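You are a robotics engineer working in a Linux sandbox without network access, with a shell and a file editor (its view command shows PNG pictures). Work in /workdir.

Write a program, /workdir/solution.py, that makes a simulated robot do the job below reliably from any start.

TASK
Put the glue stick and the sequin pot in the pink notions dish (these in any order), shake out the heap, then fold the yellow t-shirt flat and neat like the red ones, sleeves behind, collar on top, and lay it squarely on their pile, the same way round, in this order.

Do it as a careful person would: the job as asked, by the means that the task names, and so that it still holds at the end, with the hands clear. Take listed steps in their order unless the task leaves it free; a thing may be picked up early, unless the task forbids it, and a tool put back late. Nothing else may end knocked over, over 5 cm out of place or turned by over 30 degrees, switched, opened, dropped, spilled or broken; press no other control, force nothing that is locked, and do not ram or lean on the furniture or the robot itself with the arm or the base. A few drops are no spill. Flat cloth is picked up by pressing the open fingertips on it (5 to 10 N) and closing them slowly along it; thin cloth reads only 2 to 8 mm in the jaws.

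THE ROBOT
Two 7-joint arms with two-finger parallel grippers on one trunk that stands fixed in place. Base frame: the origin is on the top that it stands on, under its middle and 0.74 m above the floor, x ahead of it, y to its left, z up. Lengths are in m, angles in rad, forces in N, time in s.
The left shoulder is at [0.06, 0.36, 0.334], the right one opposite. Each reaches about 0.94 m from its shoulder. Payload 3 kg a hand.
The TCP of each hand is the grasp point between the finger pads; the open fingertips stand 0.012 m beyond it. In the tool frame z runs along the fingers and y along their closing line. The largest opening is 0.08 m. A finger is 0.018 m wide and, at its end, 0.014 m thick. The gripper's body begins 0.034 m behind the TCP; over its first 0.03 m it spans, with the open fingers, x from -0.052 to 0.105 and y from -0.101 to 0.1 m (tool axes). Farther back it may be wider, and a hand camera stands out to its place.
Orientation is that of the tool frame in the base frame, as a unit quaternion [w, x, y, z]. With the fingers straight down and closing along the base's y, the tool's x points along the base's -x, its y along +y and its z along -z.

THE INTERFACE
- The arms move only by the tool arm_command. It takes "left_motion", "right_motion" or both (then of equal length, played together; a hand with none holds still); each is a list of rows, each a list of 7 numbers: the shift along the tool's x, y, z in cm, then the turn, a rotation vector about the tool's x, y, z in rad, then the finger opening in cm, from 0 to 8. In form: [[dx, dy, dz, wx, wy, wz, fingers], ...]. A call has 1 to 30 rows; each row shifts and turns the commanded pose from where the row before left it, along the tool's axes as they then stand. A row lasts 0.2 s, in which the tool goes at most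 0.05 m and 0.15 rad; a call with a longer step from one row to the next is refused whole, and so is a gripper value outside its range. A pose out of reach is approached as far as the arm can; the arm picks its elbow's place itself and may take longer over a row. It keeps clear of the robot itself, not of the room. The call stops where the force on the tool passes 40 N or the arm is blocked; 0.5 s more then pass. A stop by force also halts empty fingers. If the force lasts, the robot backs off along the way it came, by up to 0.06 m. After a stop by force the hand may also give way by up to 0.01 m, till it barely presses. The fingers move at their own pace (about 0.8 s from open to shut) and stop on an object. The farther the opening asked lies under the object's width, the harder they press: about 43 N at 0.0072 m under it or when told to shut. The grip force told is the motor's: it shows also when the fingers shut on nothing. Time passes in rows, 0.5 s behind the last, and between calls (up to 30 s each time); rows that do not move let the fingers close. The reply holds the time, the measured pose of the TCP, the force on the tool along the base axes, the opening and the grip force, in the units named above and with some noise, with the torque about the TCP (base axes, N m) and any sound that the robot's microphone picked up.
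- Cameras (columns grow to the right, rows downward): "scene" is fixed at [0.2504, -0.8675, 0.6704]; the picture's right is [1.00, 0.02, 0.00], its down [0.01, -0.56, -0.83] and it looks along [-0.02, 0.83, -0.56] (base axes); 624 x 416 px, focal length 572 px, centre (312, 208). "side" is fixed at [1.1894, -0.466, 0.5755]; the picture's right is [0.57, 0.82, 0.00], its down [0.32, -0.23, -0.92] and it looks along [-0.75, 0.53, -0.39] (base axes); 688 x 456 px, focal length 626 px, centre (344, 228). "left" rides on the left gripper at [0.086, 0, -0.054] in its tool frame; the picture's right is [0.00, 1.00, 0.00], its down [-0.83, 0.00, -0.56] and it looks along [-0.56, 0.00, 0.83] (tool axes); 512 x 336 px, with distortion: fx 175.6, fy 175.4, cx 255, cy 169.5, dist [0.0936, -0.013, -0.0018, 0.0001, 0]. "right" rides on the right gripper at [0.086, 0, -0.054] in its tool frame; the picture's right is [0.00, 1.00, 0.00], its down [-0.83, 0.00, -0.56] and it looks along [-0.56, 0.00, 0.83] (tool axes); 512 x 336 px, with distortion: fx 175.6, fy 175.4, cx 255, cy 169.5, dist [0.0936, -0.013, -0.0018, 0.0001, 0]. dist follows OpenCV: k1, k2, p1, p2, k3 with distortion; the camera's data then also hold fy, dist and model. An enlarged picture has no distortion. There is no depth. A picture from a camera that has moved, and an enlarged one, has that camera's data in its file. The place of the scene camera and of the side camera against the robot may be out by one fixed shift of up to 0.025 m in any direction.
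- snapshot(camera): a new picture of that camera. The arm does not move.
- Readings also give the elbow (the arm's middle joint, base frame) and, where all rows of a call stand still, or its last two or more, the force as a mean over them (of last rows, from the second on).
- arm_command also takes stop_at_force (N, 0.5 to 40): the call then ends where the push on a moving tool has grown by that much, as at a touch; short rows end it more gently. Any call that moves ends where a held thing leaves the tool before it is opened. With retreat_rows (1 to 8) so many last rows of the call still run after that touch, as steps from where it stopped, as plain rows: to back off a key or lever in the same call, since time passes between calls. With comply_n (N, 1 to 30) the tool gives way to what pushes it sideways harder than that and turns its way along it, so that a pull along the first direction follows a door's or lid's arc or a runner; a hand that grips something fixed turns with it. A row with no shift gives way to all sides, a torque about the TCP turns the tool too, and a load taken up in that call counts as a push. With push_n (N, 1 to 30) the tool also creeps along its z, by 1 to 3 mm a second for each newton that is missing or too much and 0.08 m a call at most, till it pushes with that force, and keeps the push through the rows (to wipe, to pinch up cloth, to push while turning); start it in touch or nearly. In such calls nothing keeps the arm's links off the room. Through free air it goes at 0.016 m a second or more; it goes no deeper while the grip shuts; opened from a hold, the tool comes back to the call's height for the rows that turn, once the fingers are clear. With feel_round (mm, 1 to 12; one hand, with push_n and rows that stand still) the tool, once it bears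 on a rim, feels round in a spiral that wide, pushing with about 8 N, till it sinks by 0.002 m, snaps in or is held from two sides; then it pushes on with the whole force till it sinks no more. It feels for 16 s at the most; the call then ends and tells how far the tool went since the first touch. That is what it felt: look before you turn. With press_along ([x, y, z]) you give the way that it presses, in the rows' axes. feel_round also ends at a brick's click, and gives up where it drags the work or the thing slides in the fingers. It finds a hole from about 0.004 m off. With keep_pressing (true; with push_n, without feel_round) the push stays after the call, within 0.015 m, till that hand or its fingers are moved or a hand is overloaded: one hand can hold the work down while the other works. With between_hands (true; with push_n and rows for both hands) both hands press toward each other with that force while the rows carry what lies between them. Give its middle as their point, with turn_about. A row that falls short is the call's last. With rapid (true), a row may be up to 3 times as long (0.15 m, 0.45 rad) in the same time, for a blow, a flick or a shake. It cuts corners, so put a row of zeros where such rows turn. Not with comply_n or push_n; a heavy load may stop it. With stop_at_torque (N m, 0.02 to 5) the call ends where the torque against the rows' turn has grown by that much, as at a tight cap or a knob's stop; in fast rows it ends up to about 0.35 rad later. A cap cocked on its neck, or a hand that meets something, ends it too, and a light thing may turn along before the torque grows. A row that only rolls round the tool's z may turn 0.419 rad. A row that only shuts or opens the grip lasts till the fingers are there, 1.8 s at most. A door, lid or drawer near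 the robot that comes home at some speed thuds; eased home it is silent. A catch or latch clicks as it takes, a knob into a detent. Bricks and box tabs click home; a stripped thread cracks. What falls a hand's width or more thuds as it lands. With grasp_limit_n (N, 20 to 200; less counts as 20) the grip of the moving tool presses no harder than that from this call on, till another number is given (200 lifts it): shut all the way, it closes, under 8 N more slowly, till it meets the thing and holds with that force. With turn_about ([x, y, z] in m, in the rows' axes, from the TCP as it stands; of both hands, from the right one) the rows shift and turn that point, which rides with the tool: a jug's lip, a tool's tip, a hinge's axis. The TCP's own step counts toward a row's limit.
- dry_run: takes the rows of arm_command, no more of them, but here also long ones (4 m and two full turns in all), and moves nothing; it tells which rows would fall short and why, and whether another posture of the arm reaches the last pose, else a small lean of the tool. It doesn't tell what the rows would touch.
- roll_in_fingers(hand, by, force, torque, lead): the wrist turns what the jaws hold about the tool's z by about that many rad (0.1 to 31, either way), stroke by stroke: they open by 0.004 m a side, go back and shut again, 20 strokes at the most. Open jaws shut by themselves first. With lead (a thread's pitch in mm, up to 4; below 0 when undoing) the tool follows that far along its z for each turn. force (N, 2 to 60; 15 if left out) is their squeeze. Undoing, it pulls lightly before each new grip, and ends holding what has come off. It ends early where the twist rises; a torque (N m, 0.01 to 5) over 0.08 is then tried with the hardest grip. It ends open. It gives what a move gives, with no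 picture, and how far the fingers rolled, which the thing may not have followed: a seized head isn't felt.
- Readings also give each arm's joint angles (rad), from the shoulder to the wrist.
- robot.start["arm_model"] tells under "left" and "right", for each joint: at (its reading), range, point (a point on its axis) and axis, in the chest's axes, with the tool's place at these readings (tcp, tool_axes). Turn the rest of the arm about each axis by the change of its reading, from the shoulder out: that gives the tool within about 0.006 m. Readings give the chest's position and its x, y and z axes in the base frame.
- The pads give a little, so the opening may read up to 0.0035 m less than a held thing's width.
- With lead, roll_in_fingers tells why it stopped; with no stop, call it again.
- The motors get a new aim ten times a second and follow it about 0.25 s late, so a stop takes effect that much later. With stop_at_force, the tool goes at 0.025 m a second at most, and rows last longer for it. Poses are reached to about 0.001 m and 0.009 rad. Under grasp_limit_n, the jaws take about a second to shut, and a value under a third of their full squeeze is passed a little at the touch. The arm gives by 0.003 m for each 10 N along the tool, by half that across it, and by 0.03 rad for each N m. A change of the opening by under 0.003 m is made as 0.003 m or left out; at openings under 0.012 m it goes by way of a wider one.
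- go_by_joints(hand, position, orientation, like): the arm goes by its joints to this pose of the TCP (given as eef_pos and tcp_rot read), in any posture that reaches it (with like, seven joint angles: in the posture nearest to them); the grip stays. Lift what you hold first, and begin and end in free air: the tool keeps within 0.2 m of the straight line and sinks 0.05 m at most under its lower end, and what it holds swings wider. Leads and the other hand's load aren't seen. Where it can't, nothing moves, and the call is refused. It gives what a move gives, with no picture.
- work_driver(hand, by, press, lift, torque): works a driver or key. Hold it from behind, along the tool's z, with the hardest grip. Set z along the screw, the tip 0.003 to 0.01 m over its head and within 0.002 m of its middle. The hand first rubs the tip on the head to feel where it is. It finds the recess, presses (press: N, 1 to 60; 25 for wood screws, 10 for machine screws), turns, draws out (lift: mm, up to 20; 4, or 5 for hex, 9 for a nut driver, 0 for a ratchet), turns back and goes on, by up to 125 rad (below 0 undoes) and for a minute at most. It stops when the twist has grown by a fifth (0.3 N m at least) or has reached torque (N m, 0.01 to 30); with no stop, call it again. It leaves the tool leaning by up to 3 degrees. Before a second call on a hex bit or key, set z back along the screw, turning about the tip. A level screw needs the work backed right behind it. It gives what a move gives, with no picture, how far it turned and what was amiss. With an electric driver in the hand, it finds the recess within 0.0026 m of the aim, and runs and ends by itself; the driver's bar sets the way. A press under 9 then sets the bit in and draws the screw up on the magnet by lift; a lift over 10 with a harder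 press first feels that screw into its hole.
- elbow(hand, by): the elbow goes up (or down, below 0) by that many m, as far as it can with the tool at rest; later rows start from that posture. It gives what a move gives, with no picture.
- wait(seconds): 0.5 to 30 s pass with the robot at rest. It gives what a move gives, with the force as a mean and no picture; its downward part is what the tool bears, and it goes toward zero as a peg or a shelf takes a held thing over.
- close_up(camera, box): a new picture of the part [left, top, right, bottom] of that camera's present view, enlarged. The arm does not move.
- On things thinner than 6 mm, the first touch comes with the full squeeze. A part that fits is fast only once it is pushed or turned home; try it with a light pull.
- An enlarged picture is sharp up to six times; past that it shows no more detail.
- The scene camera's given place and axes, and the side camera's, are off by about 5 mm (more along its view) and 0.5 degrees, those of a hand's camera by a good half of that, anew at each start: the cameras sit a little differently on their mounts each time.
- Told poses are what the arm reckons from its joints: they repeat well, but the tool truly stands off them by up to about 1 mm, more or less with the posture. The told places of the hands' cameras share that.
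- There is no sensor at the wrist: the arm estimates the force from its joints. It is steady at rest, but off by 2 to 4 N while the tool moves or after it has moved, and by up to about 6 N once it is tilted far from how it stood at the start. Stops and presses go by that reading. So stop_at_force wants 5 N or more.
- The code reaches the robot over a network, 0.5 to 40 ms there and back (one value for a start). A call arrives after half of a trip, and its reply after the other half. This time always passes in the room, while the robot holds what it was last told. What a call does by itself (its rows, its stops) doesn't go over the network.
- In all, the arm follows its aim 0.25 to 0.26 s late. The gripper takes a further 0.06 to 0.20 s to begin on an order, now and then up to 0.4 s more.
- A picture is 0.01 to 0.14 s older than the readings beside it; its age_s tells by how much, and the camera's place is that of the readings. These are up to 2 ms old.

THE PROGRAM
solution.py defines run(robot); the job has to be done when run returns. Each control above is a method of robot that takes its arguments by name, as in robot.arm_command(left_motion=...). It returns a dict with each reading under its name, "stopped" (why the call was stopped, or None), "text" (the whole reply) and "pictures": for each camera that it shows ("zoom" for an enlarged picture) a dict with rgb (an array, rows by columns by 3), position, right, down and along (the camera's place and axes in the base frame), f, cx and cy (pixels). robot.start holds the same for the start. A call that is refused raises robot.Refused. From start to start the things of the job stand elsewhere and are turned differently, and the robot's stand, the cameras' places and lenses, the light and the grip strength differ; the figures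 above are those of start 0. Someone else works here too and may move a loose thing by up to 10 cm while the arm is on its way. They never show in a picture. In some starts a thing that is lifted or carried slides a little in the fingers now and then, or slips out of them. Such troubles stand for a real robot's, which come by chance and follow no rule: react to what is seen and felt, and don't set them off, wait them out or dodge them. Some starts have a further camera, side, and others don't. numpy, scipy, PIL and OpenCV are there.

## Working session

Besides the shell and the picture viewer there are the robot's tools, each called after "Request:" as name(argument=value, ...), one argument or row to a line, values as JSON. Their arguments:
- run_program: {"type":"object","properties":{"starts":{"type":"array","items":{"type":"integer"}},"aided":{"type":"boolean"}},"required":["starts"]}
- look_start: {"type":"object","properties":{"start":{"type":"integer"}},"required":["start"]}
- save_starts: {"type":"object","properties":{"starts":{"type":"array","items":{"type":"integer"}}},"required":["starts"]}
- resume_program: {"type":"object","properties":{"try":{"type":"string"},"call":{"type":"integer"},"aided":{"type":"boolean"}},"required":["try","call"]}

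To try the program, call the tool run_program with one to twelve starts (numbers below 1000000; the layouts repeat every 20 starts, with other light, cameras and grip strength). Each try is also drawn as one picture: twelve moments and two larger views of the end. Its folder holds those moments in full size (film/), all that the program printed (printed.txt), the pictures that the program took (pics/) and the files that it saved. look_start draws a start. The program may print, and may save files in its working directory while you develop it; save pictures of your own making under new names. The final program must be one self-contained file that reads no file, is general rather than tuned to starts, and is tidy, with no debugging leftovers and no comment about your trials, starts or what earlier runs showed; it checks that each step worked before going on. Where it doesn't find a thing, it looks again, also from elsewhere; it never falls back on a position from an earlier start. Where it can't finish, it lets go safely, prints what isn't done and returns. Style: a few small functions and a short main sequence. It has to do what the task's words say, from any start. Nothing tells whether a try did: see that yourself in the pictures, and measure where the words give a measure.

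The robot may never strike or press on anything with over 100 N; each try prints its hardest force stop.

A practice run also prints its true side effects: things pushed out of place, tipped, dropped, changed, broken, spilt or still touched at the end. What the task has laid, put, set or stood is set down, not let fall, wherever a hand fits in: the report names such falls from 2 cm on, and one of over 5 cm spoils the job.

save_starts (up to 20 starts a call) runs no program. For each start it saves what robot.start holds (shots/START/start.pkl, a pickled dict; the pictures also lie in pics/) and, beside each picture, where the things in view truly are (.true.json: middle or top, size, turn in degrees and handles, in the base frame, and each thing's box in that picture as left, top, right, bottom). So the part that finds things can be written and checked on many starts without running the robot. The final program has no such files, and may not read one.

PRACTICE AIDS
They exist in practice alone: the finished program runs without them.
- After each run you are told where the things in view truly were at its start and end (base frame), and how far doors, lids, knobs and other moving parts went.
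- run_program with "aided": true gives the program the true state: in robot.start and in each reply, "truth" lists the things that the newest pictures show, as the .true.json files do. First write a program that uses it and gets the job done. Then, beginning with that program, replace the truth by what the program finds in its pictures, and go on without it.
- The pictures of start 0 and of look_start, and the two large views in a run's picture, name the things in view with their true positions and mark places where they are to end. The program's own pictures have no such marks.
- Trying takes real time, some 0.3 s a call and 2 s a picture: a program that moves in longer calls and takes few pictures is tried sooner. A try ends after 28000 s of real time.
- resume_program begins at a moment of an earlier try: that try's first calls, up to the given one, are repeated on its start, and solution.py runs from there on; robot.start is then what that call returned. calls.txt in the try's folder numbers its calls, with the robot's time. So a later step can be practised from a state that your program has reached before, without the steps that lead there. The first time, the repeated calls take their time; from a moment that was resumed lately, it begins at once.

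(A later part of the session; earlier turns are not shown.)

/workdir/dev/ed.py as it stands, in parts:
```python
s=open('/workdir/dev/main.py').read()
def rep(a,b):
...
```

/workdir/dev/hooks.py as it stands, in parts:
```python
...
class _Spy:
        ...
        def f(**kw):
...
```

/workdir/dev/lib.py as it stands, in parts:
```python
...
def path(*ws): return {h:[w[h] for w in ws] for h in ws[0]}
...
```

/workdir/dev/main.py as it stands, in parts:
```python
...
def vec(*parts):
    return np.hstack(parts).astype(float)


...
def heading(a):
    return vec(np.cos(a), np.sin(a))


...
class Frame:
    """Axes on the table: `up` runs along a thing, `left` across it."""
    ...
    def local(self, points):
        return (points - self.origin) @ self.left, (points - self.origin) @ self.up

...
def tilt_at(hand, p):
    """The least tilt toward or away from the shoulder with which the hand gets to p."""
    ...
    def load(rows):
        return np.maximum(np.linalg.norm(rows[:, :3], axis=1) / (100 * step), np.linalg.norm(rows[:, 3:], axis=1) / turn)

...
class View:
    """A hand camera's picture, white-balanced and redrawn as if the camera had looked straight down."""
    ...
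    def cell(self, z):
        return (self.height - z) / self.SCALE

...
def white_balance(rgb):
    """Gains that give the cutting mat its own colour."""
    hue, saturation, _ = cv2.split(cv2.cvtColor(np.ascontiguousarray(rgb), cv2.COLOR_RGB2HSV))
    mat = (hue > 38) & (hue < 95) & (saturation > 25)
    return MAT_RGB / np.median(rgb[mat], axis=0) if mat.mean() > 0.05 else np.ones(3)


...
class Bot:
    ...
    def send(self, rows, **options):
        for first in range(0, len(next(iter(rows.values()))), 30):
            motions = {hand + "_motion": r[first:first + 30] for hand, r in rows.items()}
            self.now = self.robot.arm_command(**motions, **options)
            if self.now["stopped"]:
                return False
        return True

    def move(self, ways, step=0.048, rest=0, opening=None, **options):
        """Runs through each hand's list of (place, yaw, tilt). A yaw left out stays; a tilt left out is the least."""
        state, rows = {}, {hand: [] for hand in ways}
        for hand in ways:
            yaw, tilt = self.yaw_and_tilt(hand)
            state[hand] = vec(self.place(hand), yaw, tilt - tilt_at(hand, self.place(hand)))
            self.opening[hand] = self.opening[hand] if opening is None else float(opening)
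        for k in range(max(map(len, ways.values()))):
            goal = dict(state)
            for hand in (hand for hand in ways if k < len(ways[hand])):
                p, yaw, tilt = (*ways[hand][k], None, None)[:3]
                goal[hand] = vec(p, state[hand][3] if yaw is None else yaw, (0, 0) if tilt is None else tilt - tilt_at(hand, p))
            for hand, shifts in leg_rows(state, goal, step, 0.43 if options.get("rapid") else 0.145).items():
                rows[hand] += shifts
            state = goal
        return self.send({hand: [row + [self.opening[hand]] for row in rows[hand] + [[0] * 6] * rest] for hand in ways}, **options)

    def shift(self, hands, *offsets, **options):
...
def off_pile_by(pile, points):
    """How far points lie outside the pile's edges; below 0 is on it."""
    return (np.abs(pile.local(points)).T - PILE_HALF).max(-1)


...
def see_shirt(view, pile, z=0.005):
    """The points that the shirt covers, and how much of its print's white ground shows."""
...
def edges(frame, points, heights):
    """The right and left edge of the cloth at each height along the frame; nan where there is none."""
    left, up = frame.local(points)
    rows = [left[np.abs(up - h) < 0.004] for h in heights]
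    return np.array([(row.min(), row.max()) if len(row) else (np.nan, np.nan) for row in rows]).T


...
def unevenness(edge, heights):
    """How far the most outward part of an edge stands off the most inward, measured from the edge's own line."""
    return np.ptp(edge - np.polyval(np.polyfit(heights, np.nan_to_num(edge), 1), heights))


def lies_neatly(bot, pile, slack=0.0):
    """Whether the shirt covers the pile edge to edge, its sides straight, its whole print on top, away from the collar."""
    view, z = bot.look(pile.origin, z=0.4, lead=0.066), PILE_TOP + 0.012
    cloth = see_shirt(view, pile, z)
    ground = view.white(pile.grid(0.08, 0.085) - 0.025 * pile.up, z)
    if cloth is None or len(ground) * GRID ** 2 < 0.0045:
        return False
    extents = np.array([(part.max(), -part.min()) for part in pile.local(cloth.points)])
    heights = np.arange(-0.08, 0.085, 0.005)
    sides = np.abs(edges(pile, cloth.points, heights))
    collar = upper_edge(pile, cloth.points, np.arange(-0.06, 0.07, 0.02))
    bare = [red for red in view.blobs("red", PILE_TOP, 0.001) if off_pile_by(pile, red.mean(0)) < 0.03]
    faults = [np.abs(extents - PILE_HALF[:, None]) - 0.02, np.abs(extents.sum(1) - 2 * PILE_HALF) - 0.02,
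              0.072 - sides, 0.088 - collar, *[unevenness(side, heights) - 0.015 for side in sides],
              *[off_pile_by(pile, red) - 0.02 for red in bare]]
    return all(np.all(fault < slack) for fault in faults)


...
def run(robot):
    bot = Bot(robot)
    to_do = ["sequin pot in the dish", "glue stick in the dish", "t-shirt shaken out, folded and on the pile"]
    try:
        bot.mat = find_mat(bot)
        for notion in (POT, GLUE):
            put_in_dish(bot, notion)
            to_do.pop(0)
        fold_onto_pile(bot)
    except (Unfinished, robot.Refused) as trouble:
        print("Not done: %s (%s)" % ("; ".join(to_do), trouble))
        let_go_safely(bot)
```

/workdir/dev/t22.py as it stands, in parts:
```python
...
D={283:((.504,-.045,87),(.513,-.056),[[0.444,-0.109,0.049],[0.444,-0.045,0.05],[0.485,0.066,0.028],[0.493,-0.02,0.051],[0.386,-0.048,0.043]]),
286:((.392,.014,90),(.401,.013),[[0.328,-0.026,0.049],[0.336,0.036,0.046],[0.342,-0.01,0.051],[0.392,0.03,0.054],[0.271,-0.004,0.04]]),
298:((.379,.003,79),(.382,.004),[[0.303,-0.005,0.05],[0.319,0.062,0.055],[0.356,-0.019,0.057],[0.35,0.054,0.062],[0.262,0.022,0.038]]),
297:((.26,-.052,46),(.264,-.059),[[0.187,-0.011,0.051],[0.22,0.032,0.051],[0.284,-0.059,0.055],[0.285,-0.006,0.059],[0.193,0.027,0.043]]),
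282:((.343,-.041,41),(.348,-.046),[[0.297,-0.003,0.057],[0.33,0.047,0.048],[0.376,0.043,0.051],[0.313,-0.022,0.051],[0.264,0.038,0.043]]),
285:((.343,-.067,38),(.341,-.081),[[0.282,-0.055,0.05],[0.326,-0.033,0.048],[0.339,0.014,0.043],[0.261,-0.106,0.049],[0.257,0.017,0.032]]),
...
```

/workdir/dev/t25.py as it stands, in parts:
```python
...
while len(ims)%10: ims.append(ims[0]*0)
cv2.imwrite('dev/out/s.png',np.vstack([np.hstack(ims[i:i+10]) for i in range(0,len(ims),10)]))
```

```bash
cd /workdir && cp dev/main.py dev/main_037.py && python - <<'E'
s=open('dev/main.py').read()
def rep(a,b):
    global s
    assert s.count(a)==1,(s.count(a),a)
    s=s.replace(a,b)
rep('''              0.072 - sides, 0.088 - collar, *[unevenness(side, heights) - 0.015 for side in sides],
              *[off_pile_by(pile, red) - 0.02 for red in bare]]
    return all(np.all(fault < slack) for fault in faults)
''','''              0.072 - sides, 0.088 - collar, *[off_pile_by(pile, red) - 0.02 for red in bare]]
    return all(np.all(fault < slack) for fault in faults) and all(unevenness(side, heights) < 0.013 for side in sides)
''')
rep('''                goal[hand] = vec(p, state[hand][3] if yaw is None else yaw, (0, 0) if tilt is None else tilt - tilt_at(hand, p))
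''','''                more_tilt = (0, 0) if tilt is None else tilt - tilt_at(hand, p)
                goal[hand] = vec(p, state[hand][3] if yaw is None else yaw, more_tilt)
''')
rep('''        return self.send({hand: [row + [self.opening[hand]] for row in rows[hand] + [[0] * 6] * rest] for hand in ways}, **options)
''','''        rows = {hand: [row + [self.opening[hand]] for row in rows[hand] + [[0] * 6] * rest] for hand in ways}
        return self.send(rows, **options)
''')
rep('''    except (Unfinished, robot.Refused) as trouble:''','''    except (Unfinished, ValueError, robot.Refused) as trouble:''')
open('dev/main.py','w').write(s)
E
awk 'length>125{print FILENAME": "FNR": "length}' dev/main.py; python -m pyflakes dev/main.py 2>&1 | head; grep -n -i "start\b\|trial\|debug\|print(" dev/main.py
cat > dev/t26.py <<'E'
import sys; sys.path.insert(0,'/workdir/dev')
from main import *
import glob,pickle
class B:
    def look(s,*a,**k): return s.v
for d in sorted(g for r in sys.argv[1:] for g in glob.glob('runs/%s_*/end*.pkl'%r)):
    pic,g,o,u,T,r=pickle.load(open(d,'rb')); b=B(); b.v=View(pic,g); p=Frame(o,u)
    print(d[5:],int(r),'now slack',int(lies_neatly(b,p,0.008)),'strict',int(lies_neatly(b,p)))
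E
python dev/t26.py 035 037; cat dev/t13.py | head -20; ls runs/037_start306 runs/037_start306/film; ls runs/037_start306/pics | tail -8
```

```text
dev/main.py: 253: 126
dev/main.py: 947: 126
dev/main.py: 950: 126
python3.13: No module named pyflakes
188:def leg_rows(start, goal, step, turn):
191:        states = start[hand] + np.outer(shares, goal[hand] - start[hand])
200:    total = np.r_[0, np.cumsum(np.max([load(sample(hand, shares)) for hand in start], axis=0) + 1e-6)]
202:        rows = {hand: sample(hand, np.interp(np.linspace(0, total[-1], count + 1), total, shares)) for hand in start}
270:        self.robot, self.now = robot, robot.start
946:    half, start = dist(bot.place(LEFT), bot.place(RIGHT)) / 2 + 0.004, (bot.place(LEFT) + bot.place(RIGHT))[:2] / 2
947:    lift = [pair(start - back * shirt.up, shirt.left, half, z, SPLAY) for back, z in ((0.03, 0.12), (0.14, 0.3), (0.2, 0.51))]
1030:        print("Not done: %s (%s)" % ("; ".join(to_do), trouble))
035_start282/end1.pkl 1 now slack 1 strict 1
035_start282/end2.pkl 0 now slack 1 strict 0
035_start282/end3.pkl 1 now slack 1 strict 1
035_start282/end4.pkl 1 now slack 1 strict 1
035_start283/end1.pkl 1 now slack 0 strict 0
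035_start283/end2.pkl 1 now slack 0 strict 0
035_start285/end1.pkl 1 now slack 0 strict 0
035_start285/end2.pkl 0 now slack 0 strict 0
035_start285/end3.pkl 1 now slack 1 strict 1
035_start285/end4.pkl 1 now slack 1 strict 1
035_start286/end1.pkl 1 now slack 1 strict 1
035_start286/end2.pkl 1 now slack 1 strict 1
035_start288/end1.pkl 1 now slack 1 strict 1
035_start288/end2.pkl 1 now slack 1 strict 1
035_start289/end1.pkl 1 now slack 1 strict 1
035_start289/end2.pkl 1 now slack 1 strict 1
035_start291/end1.pkl 1 now slack 1 strict 1
035_start291/end2.pkl 1 now slack 1 strict 1
035_start294/end1.pkl 1 now slack 1 strict 1
035_start294/end2.pkl 1 now slack 1 strict 1
035_start295/end1.pkl 1 now slack 1 strict 1
035_start295/end2.pkl 1 now slack 1 strict 1
035_start297/end1.pkl 1 now slack 1 strict 1
035_start297/end2.pkl 1 now slack 1 strict 1
035_start298/end1.pkl 1 now slack 0 strict 0
035_start298/end2.pkl 1 now slack 0 strict 0
035_start299/end1.pkl 1 now slack 0 strict 0
035_start299/end2.pkl 0 now slack 0 strict 0
035_start299/end3.pkl 1 now slack 1 strict 1
035_start299/end4.pkl 1 now slack 1 strict 1
037_start300/end1.pkl 1 now slack 0 strict 0
037_start300/end2.pkl 1 now slack 1 strict 1
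037_start301/end1.pkl 1 now slack 1 strict 1
037_start301/end2.pkl 1 now slack 1 strict 1
037_start303/end1.pkl 1 now slack 1 strict 0
037_start303/end2.pkl 0 now slack 1 strict 0
037_start303/end3.pkl 1 now slack 1 strict 1
037_start303/end4.pkl 1 now slack 1 strict 1
037_start304/end1.pkl 1 now slack 1 strict 1
037_start304/end2.pkl 1 now slack 1 strict 1
037_start306/end1.pkl 1 now slack 1 strict 1
037_start306/end2.pkl 1 now slack 1 strict 1
037_start307/end1.pkl 1 now slack 1 strict 1
037_start307/end2.pkl 1 now slack 1 strict 1
037_start310/end1.pkl 1 now slack 1 strict 1
037_start310/end2.pkl 1 now slack 1 strict 1
037_start312/end1.pkl 1 now slack 0 strict 0
037_start312/end2.pkl 0 now slack 0 strict 0
037_start312/end3.pkl 1 now slack 1 strict 0
037_start312/end4.pkl 0 now slack 1 strict 0
037_start312/end5.pkl 1 now slack 1 strict 0
037_start312/end6.pkl 1 now slack 1 strict 1
037_start313/end1.pkl 1 now slack 1 strict 1
037_start313/end2.pkl 1 now slack 1 strict 1
037_start316/end1.pkl 1 now slack 1 strict 1
037_start316/end2.pkl 1 now slack 1 strict 1
037_start317/end1.pkl 0 now slack 0 strict 0
037_start317/end2.pkl 1 now slack 1 strict 1
037_start317/end3.pkl 1 now slack 1 strict 1
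037_start318/end1.pkl 1 now slack 1 strict 1
037_start318/end2.pkl 0 now slack 1 strict 0
037_start318/end3.pkl 1 now slack 1 strict 1
037_start318/end4.pkl 1 now slack 1 strict 1
import sys,json,glob,cv2,numpy as np
sys.path.insert(0,'dev'); import importlib; import main as m
def load(f):
    j=json.load(open(f[:-4]+'.json')); j={k:(np.array(v) if isinstance(v,list) else v) for k,v in j.items()}; j['rgb']=cv2.imread(f)[:,:,::-1].copy(); return j
if __name__=='__main__':
    d=sys.argv[1]; fs=sorted(glob.glob(d+'/pics/*_left.png'))[1:]
    g=m.white_balance(load(fs[0])['rgb']); print(g, load(fs[0]).keys())
    for f in fs[-7:]:
        v=m.View(load(f),g)
        for p in v.blobs('red',0.036,0.012,join=0.01):
            b,w,l=m.box_around(p); print(f[-12:],b.origin.round(3),round(w,3),round(l,3),[len(s) for s in v.blobs('yellow',0.042,0.0004)])
            r,c=np.round((b.origin+np.array([0.04,0])-v.foot)/v.cell(0.04)+360).astype(int); print('   star hsv',v.hsv[r,c], 'red', np.median(v.hsv[tuple(np.round((p-v.foot)/v.cell(0.036)+360).astype(int).T)],axis=0))
runs/037_start306:
calls.txt
end1.pkl
end1_a.png
end1_scene.png
end1_side.png
end2.pkl
end2_a.png
end2_scene.png
end2_side.png
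film
film.png
log.txt
pics
printed.txt
pts_01.pkl
pts_02.pkl
pts_03.pkl
pts_04.pkl
pts_05.pkl
pts_06.pkl
pts_07.pkl
pts_08.pkl
pts_09.pkl
pts_10.pkl
pts_11.pkl
pts_12.pkl
pts_13.pkl
solution.py
top_01.png
top_02.png
top_03.png
top_04.png
top_05.png
top_06.png
top_07.png
top_08.png
top_09.png
top_10.png
top_11.png
top_12.png
top_13.png

runs/037_start306/film:
00_0s.png
01_24s.png
02_48s.png
03_73s.png
04_93s.png
05_123s.png
06_147s.png
07_194s.png
08_236s.png
09_298s.png
10_346s.png
11_390s.png
277_side.json
277_side.png
278_zoom.json
278_zoom.png
279_scene.json
279_scene.png
280_zoom.json
280_zoom.png
```

```bash
cd /workdir && cp dev/main.py solution.py && python -c "import ast;ast.parse(open('solution.py').read())" && grep -c "open(\|imwrite\|pickle" solution.py; md5sum solution.py
```

```text
0
5aa66e639e32d107fe859a2169106f0b  solution.py
```

Request:
run_program(
  starts=[420,422,423,425,427,428,429,431,432,434,435,439],
)

```text
start 420: the program ran to its end; ended at 414 s after 243 calls; force stops 0; side effects: none; picture: runs/038_start420/film.png
truly, at the start (base frame, m): glue stick middle [0.455, -0.005, 0.036], turned 21.0 degrees; pink notions dish top [0.163, -0.217, 0.004], turned 44.0 degrees; sequin pot middle [0.714, 0.312, 0.015], turned 46.0 degrees; yellow t-shirt middle [0.571, 0.151, 0.032], its own corners (two of the hem, then the upper outer ends) [[0.63, 0.099, 0.001], [0.573, 0.143, 0.001], [0.606, 0.256, 0.001], [0.556, 0.058, 0.001]], the middle of its top edge [0.528, 0.226, 0.005], 21% lying open; folded red t-shirt middle [0.251, -0.049, 0.031], turned 44.0 degrees
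truly, at the end (base frame, m): glue stick middle [0.185, -0.223, 0.04], turned -71.0 degrees; pink notions dish top [0.162, -0.216, 0.004], turned 44.0 degrees; sequin pot middle [0.145, -0.184, 0.019], turned -85.0 degrees; yellow t-shirt middle [0.256, -0.049, 0.053], its own corners (two of the hem, then the upper outer ends) [[0.186, -0.008, 0.046], [0.241, 0.013, 0.053], [0.276, 0.033, 0.055], [0.232, -0.008, 0.047]], the middle of its top edge [0.183, 0.041, 0.043], 30% lying open; folded red t-shirt middle [0.251, -0.049, 0.031], turned 44.0 degrees; folded red t-shirt middle [0.259, -0.043, 0.01], turned 42.0 degrees; notions dish middle [0.162, -0.216, 0.014], turned 44.0 degrees
truly, parts that move: brown carton back bottom flap turns from 90 (shut) to 0 (open) degrees: 0 at the start, 0 to 0 on the way, 0 at the end; brown carton right bottom flap turns from 90 (shut) to 0 (open) degrees: -0 at the start, -0 to -0 on the way, -0 at the end; quilting frame front left post lock turns from 0 (shut) to 80 (open) degrees: -0 at the start, -0 to -0 on the way, -0 at the end

start 422: the program ran to its end; ended at 704 s after 379 calls; force stops 0; side effects: none; picture: runs/038_start422/film.png
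truly, at the start (base frame, m): glue stick middle [0.525, 0.009, 0.036], turned 42.0 degrees; pink notions dish top [0.216, -0.185, 0.004], turned 39.0 degrees; sequin pot middle [0.822, 0.306, 0.015], turned 50.0 degrees; yellow t-shirt middle [0.659, 0.16, 0.032], its own corners (two of the hem, then the upper outer ends) [[0.6, 0.212, 0.001], [0.658, 0.168, 0.001], [0.625, 0.055, 0.001], [0.675, 0.253, 0.001]], the middle of its top edge [0.703, 0.085, 0.005], 21% lying open; folded red t-shirt middle [0.343, -0.041, 0.031], turned 41.0 degrees; folded red t-shirt middle [0.352, -0.034, 0.01], turned 38.0 degrees; notions dish middle [0.216, -0.185, 0.014], turned 39.0 degrees
truly, at the end (base frame, m): glue stick middle [0.238, -0.189, 0.04], turned -60.0 degrees; pink notions dish top [0.214, -0.183, 0.004], turned 39.0 degrees; sequin pot middle [0.2, -0.15, 0.019], turned -87.0 degrees; yellow t-shirt middle [0.345, -0.045, 0.052], its own corners (two of the hem, then the upper outer ends) [[0.307, -0.028, 0.048], [0.339, -0.001, 0.048], [0.359, 0.042, 0.047], [0.329, 0.003, 0.055]], the middle of its top edge [0.277, 0.064, 0.024], 31% lying open; folded red t-shirt middle [0.343, -0.041, 0.031], turned 41.0 degrees; folded red t-shirt middle [0.352, -0.034, 0.01], turned 38.0 degrees; notions dish middle [0.214, -0.183, 0.014], turned 39.0 degrees
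truly, parts that move: quilting frame front left post lock turns from 0 (shut) to 80 (open) degrees: -0 at the start, -0 to -0 on the way, -0 at the end

start 423: the program ran to its end; ended at 592 s after 331 calls; force stops 0; side effects: none; picture: runs/038_start423/film.png
truly, at the start (base frame, m): glue stick middle [0.649, 0.111, 0.036], turned 110.0 degrees; pink notions dish top [0.539, -0.247, 0.004], turned 100.0 degrees; sequin pot middle [0.594, 0.536, 0.015], turned 71.0 degrees; yellow t-shirt middle [0.603, 0.329, 0.032], its own corners (two of the hem, then the upper outer ends) [[0.524, 0.325, 0.001], [0.596, 0.334, 0.001], [0.652, 0.231, 0.001], [0.548, 0.406, 0.001]], the middle of its top edge [0.687, 0.307, 0.005], 21% lying open; folded red t-shirt middle [0.504, -0.045, 0.031], turned 87.0 degrees; folded red t-shirt middle [0.506, -0.033, 0.01], turned 84.0 degrees; notions dish middle [0.539, -0.247, 0.014], turned 100.0 degrees; label feeder middle [0.579, 0.02, -0.117], turned 90.0 degrees; brown carton back bottom flap middle [0.611, -0.21, -0.144], turned to 0.0 degrees (shut 90.0, open 0.0); brown carton right bottom flap middle [0.607, -0.175, -0.15], turned to -0.0 degrees (shut 90.0, open 0.0)
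truly, at the end (base frame, m): glue stick middle [0.557, -0.226, 0.04], turned 55.0 degrees; pink notions dish top [0.538, -0.247, 0.004], turned 100.0 degrees; sequin pot middle [0.505, -0.241, 0.019], turned -27.0 degrees; yellow t-shirt middle [0.508, -0.043, 0.051], its own corners (two of the hem, then the upper outer ends) [[0.455, -0.079, 0.052], [0.46, -0.01, 0.048], [0.428, -0.024, 0.043], [0.437, -0.018, 0.056]], the middle of its top edge [0.386, -0.027, 0.025], 33% lying open; folded red t-shirt middle [0.504, -0.045, 0.031], turned 87.0 degrees; folded red t-shirt middle [0.506, -0.033, 0.01], turned 84.0 degrees; notions dish middle [0.538, -0.247, 0.014], turned 100.0 degrees
truly, parts that move: brown carton back bottom flap turns from 90 (shut) to 0 (open) degrees: 0 at the start, 0 to 0 on the way, 0 at the end; brown carton right bottom flap turns from 90 (shut) to 0 (open) degrees: -0 at the start, -0 to -0 on the way, -0 at the end; brown carton front bottom flap turns from 90 (shut) to 0 (open) degrees: 0 at the start, 0 to 0 on the way, 0 at the end; brown carton left bottom flap turns from 90 (shut) to 0 (open) degrees: 0 at the start, 0 to 0 on the way, 0 at the end; quilting frame front left post lock turns from 0 (shut) to 80 (open) degrees: -0 at the start, -0 to -0 on the way, -0 at the end; quilting frame left rail knob turns from 0 (shut) to 180 (open) degrees: 0 at the start, 0 to 0 on the way, 0 at the end

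start 425: the program ran to its end; ended at 450 s after 266 calls; force stops 0; side effects: none; picture: runs/038_start425/film.png
truly, at the start (base frame, m): glue stick middle [0.531, -0.01, 0.036], turned 10.0 degrees; pink notions dish top [0.217, -0.215, 0.004], turned 43.0 degrees; sequin pot middle [0.813, 0.315, 0.015], turned 54.0 degrees; yellow t-shirt middle [0.659, 0.16, 0.032], its own corners (two of the hem, then the upper outer ends) [[0.6, 0.212, 0.001], [0.658, 0.168, 0.001], [0.625, 0.056, 0.001], [0.675, 0.253, 0.001]], the middle of its top edge [0.703, 0.085, 0.005], 21% lying open
truly, at the end (base frame, m): glue stick middle [0.245, -0.222, 0.04], turned -90.0 degrees; pink notions dish top [0.217, -0.215, 0.004], turned 43.0 degrees; sequin pot middle [0.207, -0.182, 0.019], turned -80.0 degrees; yellow t-shirt middle [0.352, -0.074, 0.053], its own corners (two of the hem, then the upper outer ends) [[0.274, -0.045, 0.052], [0.318, -0.017, 0.052], [0.397, 0.009, 0.043], [0.326, -0.034, 0.048]], the middle of its top edge [0.277, 0.016, 0.043], 30% lying open; folded red t-shirt middle [0.343, -0.067, 0.031], turned 38.0 degrees; folded red t-shirt middle [0.355, -0.059, 0.01], turned 36.0 degrees; notions dish middle [0.217, -0.215, 0.014], turned 43.0 degrees
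truly, parts that move: brown carton back bottom flap turns from 90 (shut) to 0 (open) degrees: 0 at the start, 0 to 0 on the way, 0 at the end; brown carton right bottom flap turns from 90 (shut) to 0 (open) degrees: -0 at the start, -0 to -0 on the way, -0 at the end; brown carton front bottom flap turns from 90 (shut) to 0 (open) degrees: 0 at the start, 0 to 0 on the way, 0 at the end; brown carton left bottom flap turns from 90 (shut) to 0 (open) degrees: 0 at the start, 0 to 0 on the way, 0 at the end; quilting frame front left post lock turns from 0 (shut) to 80 (open) degrees: -0 at the start, -0 to -0 on the way, -0 at the end

start 427: the program ran to its end; ended at 3363 s after 1785 calls; force stops 0; side effects: none; picture: runs/038_start427/film.png
truly, at the start (base frame, m): glue stick middle [0.525, 0.003, 0.036], turned 35.0 degrees; pink notions dish top [0.22, -0.215, 0.004], turned 47.0 degrees; sequin pot middle [0.801, 0.304, 0.015], turned 34.0 degrees; yellow t-shirt middle [0.642, 0.151, 0.032], its own corners (two of the hem, then the upper outer ends) [[0.701, 0.099, 0.001], [0.644, 0.143, 0.001], [0.676, 0.255, 0.001], [0.626, 0.058, 0.001]], the middle of its top edge [0.598, 0.226, 0.005], 21% lying open; quilting frame back left post lock middle [0.66, 1.046, 0.125], turned to -0.0 degrees (shut 0.0, open 80.0); quilting frame front left post lock middle [0.848, 0.871, 0.125], turned to -0.0 degrees (shut 0.0, open 80.0); folded red t-shirt middle [0.346, -0.065, 0.031], turned 57.0 degrees; folded red t-shirt middle [0.346, -0.062, 0.01], turned 55.0 degrees
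truly, at the end (base frame, m): glue stick middle [0.25, -0.221, 0.04], turned -61.0 degrees; pink notions dish top [0.22, -0.215, 0.004], turned 47.0 degrees; sequin pot middle [0.21, -0.186, 0.019], turned -99.0 degrees; yellow t-shirt middle [0.361, -0.07, 0.051], its own corners (two of the hem, then the upper outer ends) [[0.281, -0.04, 0.051], [0.385, 0.059, 0.004], [0.396, -0.039, 0.052], [0.267, -0.121, 0.045]], the middle of its top edge [0.253, -0.005, 0.043], 33% lying open; folded red t-shirt middle [0.346, -0.065, 0.031], turned 57.0 degrees; folded red t-shirt middle [0.346, -0.062, 0.01], turned 55.0 degrees; notions dish middle [0.22, -0.215, 0.014], turned 47.0 degrees
truly, parts that move: quilting frame back left post lock turns from 0 (shut) to 80 (open) degrees: -0 at the start, -0 to -0 on the way, -0 at the end; quilting frame front left post lock turns from 0 (shut) to 80 (open) degrees: -0 at the start, -0 to -0 on the way, -0 at the end; brown carton back bottom flap turns from 90 (shut) to 0 (open) degrees: 0 at the start, 0 to 0 on the way, 0 at the end; brown carton right bottom flap turns from 90 (shut) to 0 (open) degrees: -0 at the start, -0 to -0 on the way, -0 at the end; brown carton front bottom flap turns from 90 (shut) to 0 (open) degrees: 0 at the start, 0 to 0 on the way, 0 at the end; brown carton left bottom flap turns from 90 (shut) to 0 (open) degrees: 0 at the start, 0 to 0 on the way, 0 at the end
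Not done: t-shirt shaken out, folded and on the pile (the t-shirt does not lie neatly folded on the pile)

start 428: the program ran to its end; ended at 470 s after 275 calls; force stops 0; side effects: none; picture: runs/038_start428/film.png
truly, at the start (base frame, m): glue stick middle [0.536, 0.007, 0.036], turned 58.0 degrees; pink notions dish top [0.233, -0.233, 0.004], turned 38.0 degrees; sequin pot middle [0.798, 0.32, 0.015], turned 50.0 degrees; yellow t-shirt middle [0.659, 0.16, 0.032], its own corners (two of the hem, then the upper outer ends) [[0.6, 0.212, 0.001], [0.658, 0.168, 0.001], [0.625, 0.055, 0.001], [0.675, 0.253, 0.001]], the middle of its top edge [0.703, 0.085, 0.005], 21% lying open; folded red t-shirt middle [0.319, -0.032, 0.031], turned 45.0 degrees; folded red t-shirt middle [0.326, -0.026, 0.01], turned 43.0 degrees
truly, at the end (base frame, m): glue stick middle [0.264, -0.246, 0.04], turned -47.0 degrees; pink notions dish top [0.233, -0.233, 0.004], turned 38.0 degrees; sequin pot middle [0.229, -0.205, 0.019], turned -89.0 degrees; yellow t-shirt middle [0.331, -0.035, 0.054], its own corners (two of the hem, then the upper outer ends) [[0.255, 0.009, 0.05], [0.294, 0.05, 0.045], [0.276, -0.024, 0.052], [0.337, 0.017, 0.066]], the middle of its top edge [0.247, 0.037, 0.043], 27% lying open; folded red t-shirt middle [0.319, -0.032, 0.031], turned 45.0 degrees; folded red t-shirt middle [0.326, -0.026, 0.01], turned 43.0 degrees; notions dish middle [0.233, -0.233, 0.014], turned 38.0 degrees
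truly, parts that move: brown carton back bottom flap turns from 90 (shut) to 0 (open) degrees: 0 at the start, 0 to 0 on the way, 0 at the end; brown carton right bottom flap turns from 90 (shut) to 0 (open) degrees: -0 at the start, -0 to -0 on the way, -0 at the end; quilting frame front left post lock turns from 0 (shut) to 80 (open) degrees: -0 at the start, -0 to -0 on the way, -0 at the end

start 429: the program ran to its end; ended at 895 s after 498 calls; force stops 0; side effects: none; picture: runs/038_start429/film.png
truly, at the start (base frame, m): glue stick middle [0.545, -0.005, 0.036], turned 57.0 degrees; pink notions dish top [0.215, -0.211, 0.004], turned 57.0 degrees; sequin pot middle [0.818, 0.323, 0.015], turned 41.0 degrees; yellow t-shirt middle [0.642, 0.151, 0.032], its own corners (two of the hem, then the upper outer ends) [[0.701, 0.099, 0.001], [0.644, 0.143, 0.001], [0.676, 0.256, 0.001], [0.626, 0.058, 0.001]], the middle of its top edge [0.598, 0.226, 0.005], 21% lying open; quilting frame back left post lock middle [0.659, 1.046, 0.125], turned to -0.0 degrees (shut 0.0, open 80.0); quilting frame left rail knob middle [0.861, 0.929, 0.215], turned to 0.0 degrees (shut 0.0, open 180.0); quilting frame front left post lock middle [0.848, 0.871, 0.125], turned to -0.0 degrees (shut 0.0, open 80.0); folded red t-shirt middle [0.326, -0.032, 0.031], turned 40.0 degrees; folded red t-shirt middle [0.336, -0.025, 0.01], turned 37.0 degrees
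truly, at the end (base frame, m): glue stick middle [0.242, -0.211, 0.04], turned -28.0 degrees; pink notions dish top [0.215, -0.211, 0.004], turned 57.0 degrees; sequin pot middle [0.197, -0.181, 0.019], turned -79.0 degrees; yellow t-shirt middle [0.334, -0.03, 0.053], its own corners (two of the hem, then the upper outer ends) [[0.289, 0.005, 0.052], [0.295, 0.018, 0.043], [0.302, 0.021, 0.049], [0.301, 0.022, 0.053]], the middle of its top edge [0.25, 0.061, 0.033], 29% lying open; folded red t-shirt middle [0.326, -0.032, 0.031], turned 40.0 degrees; folded red t-shirt middle [0.336, -0.025, 0.01], turned 37.0 degrees; notions dish middle [0.215, -0.211, 0.014], turned 57.0 degrees
truly, parts that move: quilting frame back left post lock turns from 0 (shut) to 80 (open) degrees: -0 at the start, -0 to -0 on the way, -0 at the end; quilting frame left rail knob turns from 0 (shut) to 180 (open) degrees: 0 at the start, 0 to 0 on the way, 0 at the end; quilting frame front left post lock turns from 0 (shut) to 80 (open) degrees: -0 at the start, -0 to -0 on the way, -0 at the end

start 431: the program ran to its end; ended at 1072 s after 581 calls; force stops 0; side effects: none; picture: runs/038_start431/film.png
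truly, at the start (base frame, m): glue stick middle [0.546, -0.013, 0.036], turned 53.0 degrees; pink notions dish top [0.234, -0.232, 0.004], turned 45.0 degrees; sequin pot middle [0.8, 0.302, 0.015], turned 54.0 degrees; yellow t-shirt middle [0.659, 0.16, 0.032], its own corners (two of the hem, then the upper outer ends) [[0.6, 0.212, 0.001], [0.658, 0.168, 0.001], [0.625, 0.056, 0.001], [0.675, 0.253, 0.001]], the middle of its top edge [0.703, 0.085, 0.005], 21% lying open; folded red t-shirt middle [0.351, -0.069, 0.031], turned 60.0 degrees; folded red t-shirt middle [0.351, -0.066, 0.01], turned 57.0 degrees; address label middle [0.442, -0.06, -0.08], turned 45.0 degrees; notions dish middle [0.234, -0.232, 0.014], turned 45.0 degrees
truly, at the end (base frame, m): glue stick middle [0.264, -0.238, 0.04], turned -44.0 degrees; pink notions dish top [0.234, -0.232, 0.004], turned 45.0 degrees; sequin pot middle [0.227, -0.205, 0.019], turned -84.0 degrees; yellow t-shirt middle [0.356, -0.076, 0.054], its own corners (two of the hem, then the upper outer ends) [[0.295, -0.065, 0.051], [0.3, -0.003, 0.048], [0.311, -0.052, 0.048], [0.337, -0.012, 0.061]], the middle of its top edge [0.26, -0.01, 0.044], 28% lying open; folded red t-shirt middle [0.351, -0.069, 0.031], turned 60.0 degrees; folded red t-shirt middle [0.351, -0.066, 0.01], turned 57.0 degrees; notions dish middle [0.234, -0.232, 0.014], turned 45.0 degrees
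truly, parts that move: brown carton back wall turns from 90 (shut) to 0 (open) degrees: 178 at the start, 178 to 178 on the way, 178 at the end; brown carton back bottom flap turns from 90 (shut) to 0 (open) degrees: 0 at the start, 0 to 0 on the way, 0 at the end; brown carton right bottom flap turns from 90 (shut) to 0 (open) degrees: -0 at the start, -0 to -0 on the way, -0 at the end; brown carton front bottom flap turns from 90 (shut) to 0 (open) degrees: 0 at the start, 0 to 0 on the way, 0 at the end; brown carton left wall turns from 90 (shut) to 0 (open) degrees: 2 at the start, 2 to 2 on the way, 2 at the end; brown carton left bottom flap turns from 90 (shut) to 0 (open) degrees: 0 at the start, 0 to 0 on the way, 0 at the end; quilting frame front left post lock turns from 0 (shut) to 80 (open) degrees: -0 at the start, -0 to -0 on the way, -0 at the end

start 432: the program ran to its end; ended at 604 s after 333 calls; force stops 0; side effects: none; picture: runs/038_start432/film.png
truly, at the start (base frame, m): glue stick middle [0.529, -0.009, 0.036], turned 48.0 degrees; pink notions dish top [0.211, -0.206, 0.004], turned 34.0 degrees; sequin pot middle [0.806, 0.32, 0.015], turned 27.0 degrees; yellow t-shirt middle [0.659, 0.16, 0.032], its own corners (two of the hem, then the upper outer ends) [[0.6, 0.212, 0.001], [0.658, 0.168, 0.001], [0.625, 0.055, 0.001], [0.675, 0.253, 0.001]], the middle of its top edge [0.703, 0.085, 0.005], 21% lying open; quilting frame back left post lock middle [0.66, 1.046, 0.125], turned to -0.0 degrees (shut 0.0, open 80.0); quilting frame left rail knob middle [0.861, 0.929, 0.215], turned to 0.0 degrees (shut 0.0, open 180.0); quilting frame front left post lock middle [0.848, 0.871, 0.125], turned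 to -0.0 degrees (shut 0.0, open 80.0)
truly, at the end (base frame, m): glue stick middle [0.241, -0.218, 0.04], turned -60.0 degrees; pink notions dish top [0.211, -0.206, 0.004], turned 34.0 degrees; sequin pot middle [0.209, -0.174, 0.019], turned -116.0 degrees; yellow t-shirt middle [0.353, -0.062, 0.053], its own corners (two of the hem, then the upper outer ends) [[0.287, -0.021, 0.051], [0.323, 0.009, 0.054], [0.329, -0.001, 0.053], [0.31, -0.041, 0.054]], the middle of its top edge [0.269, 0.018, 0.043], 30% lying open; folded red t-shirt middle [0.348, -0.056, 0.031], turned 48.0 degrees; folded red t-shirt middle [0.352, -0.051, 0.01], turned 45.0 degrees; notions dish middle [0.211, -0.206, 0.014], turned 34.0 degrees
truly, parts that move: quilting frame back left post lock turns from 0 (shut) to 80 (open) degrees: -0 at the start, -0 to -0 on the way, -0 at the end; quilting frame left rail knob turns from 0 (shut) to 180 (open) degrees: 0 at the start, 0 to 0 on the way, 0 at the end; quilting frame front left post lock turns from 0 (shut) to 80 (open) degrees: -0 at the start, -0 to -0 on the way, -0 at the end; brown carton back bottom flap turns from 90 (shut) to 0 (open) degrees: 0 at the start, 0 to 0 on the way, 0 at the end; brown carton right bottom flap turns from 90 (shut) to 0 (open) degrees: -0 at the start, -0 to -0 on the way, -0 at the end; brown carton front bottom flap turns from 90 (shut) to 0 (open) degrees: 0 at the start, 0 to 0 on the way, 0 at the end; brown carton left bottom flap turns from 90 (shut) to 0 (open) degrees: 0 at the start, 0 to 0 on the way, 0 at the end

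start 434: the program ran to its end; ended at 468 s after 264 calls; force stops 0; side effects: none; picture: runs/038_start434/film.png
truly, at the start (base frame, m): glue stick middle [0.518, 0.001, 0.036], turned 37.0 degrees; pink notions dish top [0.222, -0.208, 0.004], turned 47.0 degrees; sequin pot middle [0.795, 0.305, 0.015], turned 77.0 degrees; yellow t-shirt middle [0.659, 0.16, 0.032], its own corners (two of the hem, then the upper outer ends) [[0.6, 0.212, 0.001], [0.658, 0.168, 0.001], [0.625, 0.055, 0.001], [0.675, 0.253, 0.001]], the middle of its top edge [0.703, 0.085, 0.005], 21% lying open
truly, at the end (base frame, m): glue stick middle [0.252, -0.214, 0.04], turned -58.0 degrees; pink notions dish top [0.222, -0.208, 0.004], turned 47.0 degrees; sequin pot middle [0.211, -0.179, 0.019], turned -52.0 degrees; yellow t-shirt middle [0.338, -0.04, 0.053], its own corners (two of the hem, then the upper outer ends) [[0.264, 0.002, 0.056], [0.279, 0.006, 0.054], [0.291, -0.023, 0.049], [0.33, -0.005, 0.056]], the middle of its top edge [0.258, 0.035, 0.043], 29% lying open; folded red t-shirt middle [0.326, -0.045, 0.031], turned 51.0 degrees; folded red t-shirt middle [0.328, -0.041, 0.01], turned 48.0 degrees; notions dish middle [0.222, -0.208, 0.014], turned 47.0 degrees
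truly, parts that move: brown carton back bottom flap turns from 90 (shut) to 0 (open) degrees: 0 at the start, 0 to 0 on the way, 0 at the end; brown carton right bottom flap turns from 90 (shut) to 0 (open) degrees: -0 at the start, -0 to -0 on the way, -0 at the end; brown carton front bottom flap turns from 90 (shut) to 0 (open) degrees: 0 at the start, 0 to 0 on the way, 0 at the end; brown carton left bottom flap turns from 90 (shut) to 0 (open) degrees: 0 at the start, 0 to 0 on the way, 0 at the end; quilting frame front left post lock turns from 0 (shut) to 80 (open) degrees: -0 at the start, -0 to -0 on the way, -0 at the end

start 435: the program ran to its end; ended at 1252 s after 672 calls; force stops 0; side effects: none; picture: runs/038_start435/film.png
truly, at the start (base frame, m): glue stick middle [0.52, 0.004, 0.036], turned 60.0 degrees; pink notions dish top [0.212, -0.212, 0.004], turned 45.0 degrees; sequin pot middle [0.799, 0.292, 0.015], turned 57.0 degrees; yellow t-shirt middle [0.659, 0.16, 0.032], its own corners (two of the hem, then the upper outer ends) [[0.6, 0.212, 0.001], [0.658, 0.168, 0.001], [0.625, 0.056, 0.001], [0.675, 0.253, 0.001]], the middle of its top edge [0.703, 0.085, 0.005], 21% lying open; folded red t-shirt middle [0.322, -0.05, 0.031], turned 47.0 degrees; folded red t-shirt middle [0.328, -0.045, 0.01], turned 44.0 degrees
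truly, at the end (base frame, m): glue stick middle [0.243, -0.216, 0.04], turned -37.0 degrees; pink notions dish top [0.212, -0.212, 0.004], turned 45.0 degrees; sequin pot middle [0.2, -0.182, 0.019], turned -72.0 degrees; yellow t-shirt middle [0.327, -0.052, 0.054], its own corners (two of the hem, then the upper outer ends) [[0.27, -0.011, 0.054], [0.294, -0.027, 0.054], [0.326, 0.043, 0.043], [0.284, -0.045, 0.05]], the middle of its top edge [0.233, 0.02, 0.043], 29% lying open; folded red t-shirt middle [0.322, -0.05, 0.031], turned 47.0 degrees; folded red t-shirt middle [0.328, -0.045, 0.01], turned 44.0 degrees; notions dish middle [0.212, -0.212, 0.014], turned 45.0 degrees
truly, parts that move: quilting frame front left post lock turns from 0 (shut) to 80 (open) degrees: -0 at the start, -0 to -0 on the way, -0 at the end

start 439: the program ran to its end; ended at 470 s after 280 calls; force stops 0; side effects: none; picture: runs/038_start439/film.png
truly, at the start (base frame, m): glue stick middle [0.523, -0.013, 0.036], turned 47.0 degrees; pink notions dish top [0.212, -0.212, 0.004], turned 45.0 degrees; sequin pot middle [0.809, 0.297, 0.015], turned 32.0 degrees; yellow t-shirt middle [0.659, 0.16, 0.032], its own corners (two of the hem, then the upper outer ends) [[0.6, 0.212, 0.001], [0.658, 0.168, 0.001], [0.625, 0.056, 0.001], [0.675, 0.253, 0.001]], the middle of its top edge [0.703, 0.085, 0.005], 21% lying open; folded red t-shirt middle [0.319, -0.056, 0.031], turned 47.0 degrees; folded red t-shirt middle [0.324, -0.051, 0.01], turned 45.0 degrees
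truly, at the end (base frame, m): glue stick middle [0.234, -0.218, 0.04], turned -50.0 degrees; pink notions dish top [0.211, -0.21, 0.004], turned 45.0 degrees; sequin pot middle [0.193, -0.179, 0.019], turned -97.0 degrees; yellow t-shirt middle [0.321, -0.056, 0.053], its own corners (two of the hem, then the upper outer ends) [[0.246, -0.03, 0.05], [0.279, 0.008, 0.046], [0.315, 0.019, 0.053], [0.243, -0.116, 0.039]], the middle of its top edge [0.233, 0.031, 0.03], 30% lying open; folded red t-shirt middle [0.319, -0.056, 0.031], turned 47.0 degrees; folded red t-shirt middle [0.324, -0.051, 0.01], turned 45.0 degrees; notions dish middle [0.211, -0.21, 0.014], turned 45.0 degrees
truly, parts that move: quilting frame front left post lock turns from 0 (shut) to 80 (open) degrees: -0 at the start, -0 to -0 on the way, -0 at the end
```

```bash
cd /workdir && python - <<'E'
s=open('dev/t22.py').read()
a=s.index('D={'); b=s.index('for k,')
s=s[:a]+'''D={420:((.251,-.049,44),(.256,-.049),[[0.186,-0.008,0.046],[0.241,0.013,0.053],[0.276,0.033,0.055],[0.232,-0.008,0.047],[0.183,0.041,0.043]]),
422:((.343,-.041,41),(.345,-.045),[[0.307,-0.028,0.048],[0.339,-0.001,0.048],[0.359,0.042,0.047],[0.329,0.003,0.055],[0.277,0.064,0.024]]),
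423:((.504,-.045,87),(.508,-.043),[[0.455,-0.079,0.052],[0.46,-0.01,0.048],[0.428,-0.024,0.043],[0.437,-0.018,0.056],[0.386,-0.027,0.025]]),
425:((.343,-.067,38),(.352,-.074),[[0.274,-0.045,0.052],[0.318,-0.017,0.052],[0.397,0.009,0.043],[0.326,-0.034,0.048],[0.277,0.016,0.043]]),
427:((.346,-.065,57),(.361,-.07),[[0.281,-0.04,0.051],[0.385,0.059,0.004],[0.396,-0.039,0.052],[0.267,-0.121,0.045],[0.253,-0.005,0.043]]),
428:((.319,-.032,45),(.331,-.035),[[0.255,0.009,0.05],[0.294,0.05,0.045],[0.276,-0.024,0.052],[0.337,0.017,0.066],[0.247,0.037,0.043]]),
429:((.326,-.032,40),(.334,-.03),[[0.289,0.005,0.052],[0.295,0.018,0.043],[0.302,0.021,0.049],[0.301,0.022,0.053],[0.25,0.061,0.033]]),
431:((.351,-.069,60),(.356,-.076),[[0.295,-0.065,0.051],[0.3,-0.003,0.048],[0.311,-0.052,0.048],[0.337,-0.012,0.061],[0.26,-0.01,0.044]]),
432:((.348,-.056,48),(.353,-.062),[[0.287,-0.021,0.051],[0.323,0.009,0.054],[0.329,-0.001,0.053],[0.31,-0.041,0.054],[0.269,0.018,0.043]]),
434:((.326,-.045,51),(.338,-.04),[[0.264,0.002,0.056],[0.279,0.006,0.054],[0.291,-0.023,0.049],[0.33,-0.005,0.056],[0.258,0.035,0.043]]),
435:((.322,-.05,47),(.327,-.052),[[0.27,-0.011,0.054],[0.294,-0.027,0.054],[0.326,0.043,0.043],[0.284,-0.045,0.05],[0.233,0.02,0.043]]),
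439:((.319,-.056,47),(.321,-.056),[[0.246,-0.03,0.05],[0.279,0.008,0.046],[0.315,0.019,0.053],[0.243,-0.116,0.039],[0.233,0.031,0.03]])}
'''+s[b:]
open('dev/t22c.py','w').write(s)
E
python dev/t22c.py
cat > dev/t27.py <<'E'
import sys,glob; sys.path.insert(0,'/workdir/dev')
from main import *
from t13 import load
from t22c import D
ims=[]
for k,((x,y,t),m,P) in sorted(D.items()):
    fs=sorted(glob.glob('runs/038_start%d/pics/*_left.png'%k),key=lambda f:int(f.split('/')[-1].split('_')[0]))
    g=white_balance(load(fs[1])['rgb']); v=View(load(fs[-1]),g); pile=Frame((x,y),heading(np.radians(t+90)))
    c=see_shirt(v,pile,0.054); l,u=pile.local(c.points)
    H=np.arange(-0.08,0.085,0.005); E=np.abs(edges(pile,c.points,H))
    print(k,'left/right',np.round(1000*np.array([l.max(),l.min()])),'top/bottom',np.round(1000*np.array([u.max(),u.min()])),'size',round(1000*np.ptp(l)),round(1000*np.ptp(u)),'uneven',[round(1000*unevenness(e,H)) for e in E if not np.isnan(e).any()])
    L,U=np.meshgrid(np.arange(0.16,-0.16,-0.0008),np.arange(0.16,-0.16,-0.0008)); q=pile.origin+L[...,None]*pile.left+U[...,None]*pile.up
    rc=((q-v.foot)/v.cell(0.054)+360).astype(np.float32); im=np.ascontiguousarray(np.clip(cv2.remap(v.rgb,rc[...,1],rc[...,0],1)*255,0,255).astype(np.uint8)[:,:,::-1])
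    cv2.rectangle(im,(200-118,200-143),(200+118,200+143),(255,255,255),1); cv2.putText(im,str(k),(4,18),0,0.7,(255,255,255),2); ims.append(im)
cv2.imwrite('dev/out/s.png',np.vstack([np.hstack(ims[i:i+4]) for i in range(0,12,4)]))
E
python dev/t27.py | tail -12
```

```text
420 mid [-4, -3] A[18, 75, 46] B[-36, 52, 53] C[-75, 42, 55] D[-15, 43, 47] N[-14, 112, 43]
422 mid [1, -4] A[19, 33, 48] B[-23, 33, 48] C[-67, 52, 47] D[-18, 42, 55] N[-19, 123, 24]
423 mid [-2, -4] A[37, 47, 52] B[-33, 46, 48] C[-17, 77, 43] D[-23, 68, 56] N[-12, 119, 25]
425 mid [-3, -11] A[41, 60, 52] B[-11, 55, 52] C[-89, 27, 43] D[-7, 36, 48] N[1, 106, 43]
427 mid [-4, -15] A[14, 68, 51] B[-125, 35, 4] C[-49, -28, 52] D[90, 36, 45] N[0, 111, 43]
428 mid [-6, -11] A[16, 74, 50] B[-40, 76, 45] C[25, 36, 52] D[-47, 22, 66] N[2, 100, 43]
429 mid [-7, -4] A[5, 52, 52] B[-8, 58, 43] C[-16, 56, 49] D[-16, 57, 53] N[-2, 120, 33]
431 mid [4, -8] A[25, 50, 51] B[-32, 77, 48] C[5, 43, 48] D[-42, 41, 61] N[-6, 108, 44]
432 mid [1, -8] A[15, 69, 51] B[-32, 62, 54] C[-28, 51, 53] D[14, 38, 54] N[-2, 108, 43]
434 mid [-11, -6] A[2, 78, 56] B[-10, 69, 54] C[5, 41, 49] D[-34, 22, 56] N[-19, 103, 43]
435 mid [-2, -5] A[7, 65, 54] B[2, 36, 54] C[-71, 61, 43] D[22, 31, 50] N[10, 113, 43]
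439 mid [-1, -1] A[31, 71, 50] B[-20, 73, 46] C[-52, 54, 53] D[96, 15, 39] N[-5, 122, 30]
420 left/right [ 99. -99.] top/bottom [ 114. -111.] size 198 225 uneven [6, 2]
422 left/right [  97. -104.] top/bottom [ 131. -111.] size 201 242 uneven [8, 2]
423 left/right [ 103. -103.] top/bottom [ 125. -115.] size 206 240 uneven [4, 2]
425 left/right [  97. -104.] top/bottom [ 114. -121.] size 201 234 uneven [6, 3]
427 left/right [ 111. -121.] top/bottom [ 114. -124.] size 232 238 uneven [16, 17]
428 left/right [  91. -100.] top/bottom [ 105. -120.] size 191 226 uneven [4, 4]
429 left/right [ 93. -95.] top/bottom [ 133. -113.] size 188 246 uneven [2, 3]
431 left/right [101. -94.] top/bottom [ 112. -118.] size 194 230 uneven [4, 3]
432 left/right [ 98. -98.] top/bottom [ 112. -120.] size 196 232 uneven [6, 3]
434 left/right [  91. -107.] top/bottom [ 113. -113.] size 198 226 uneven [4, 3]
435 left/right [ 96. -92.] top/bottom [ 117. -116.] size 188 233 uneven [5, 3]
439 left/right [110. -94.] top/bottom [ 133. -107.] size 204 239 uneven [4, 12]
```

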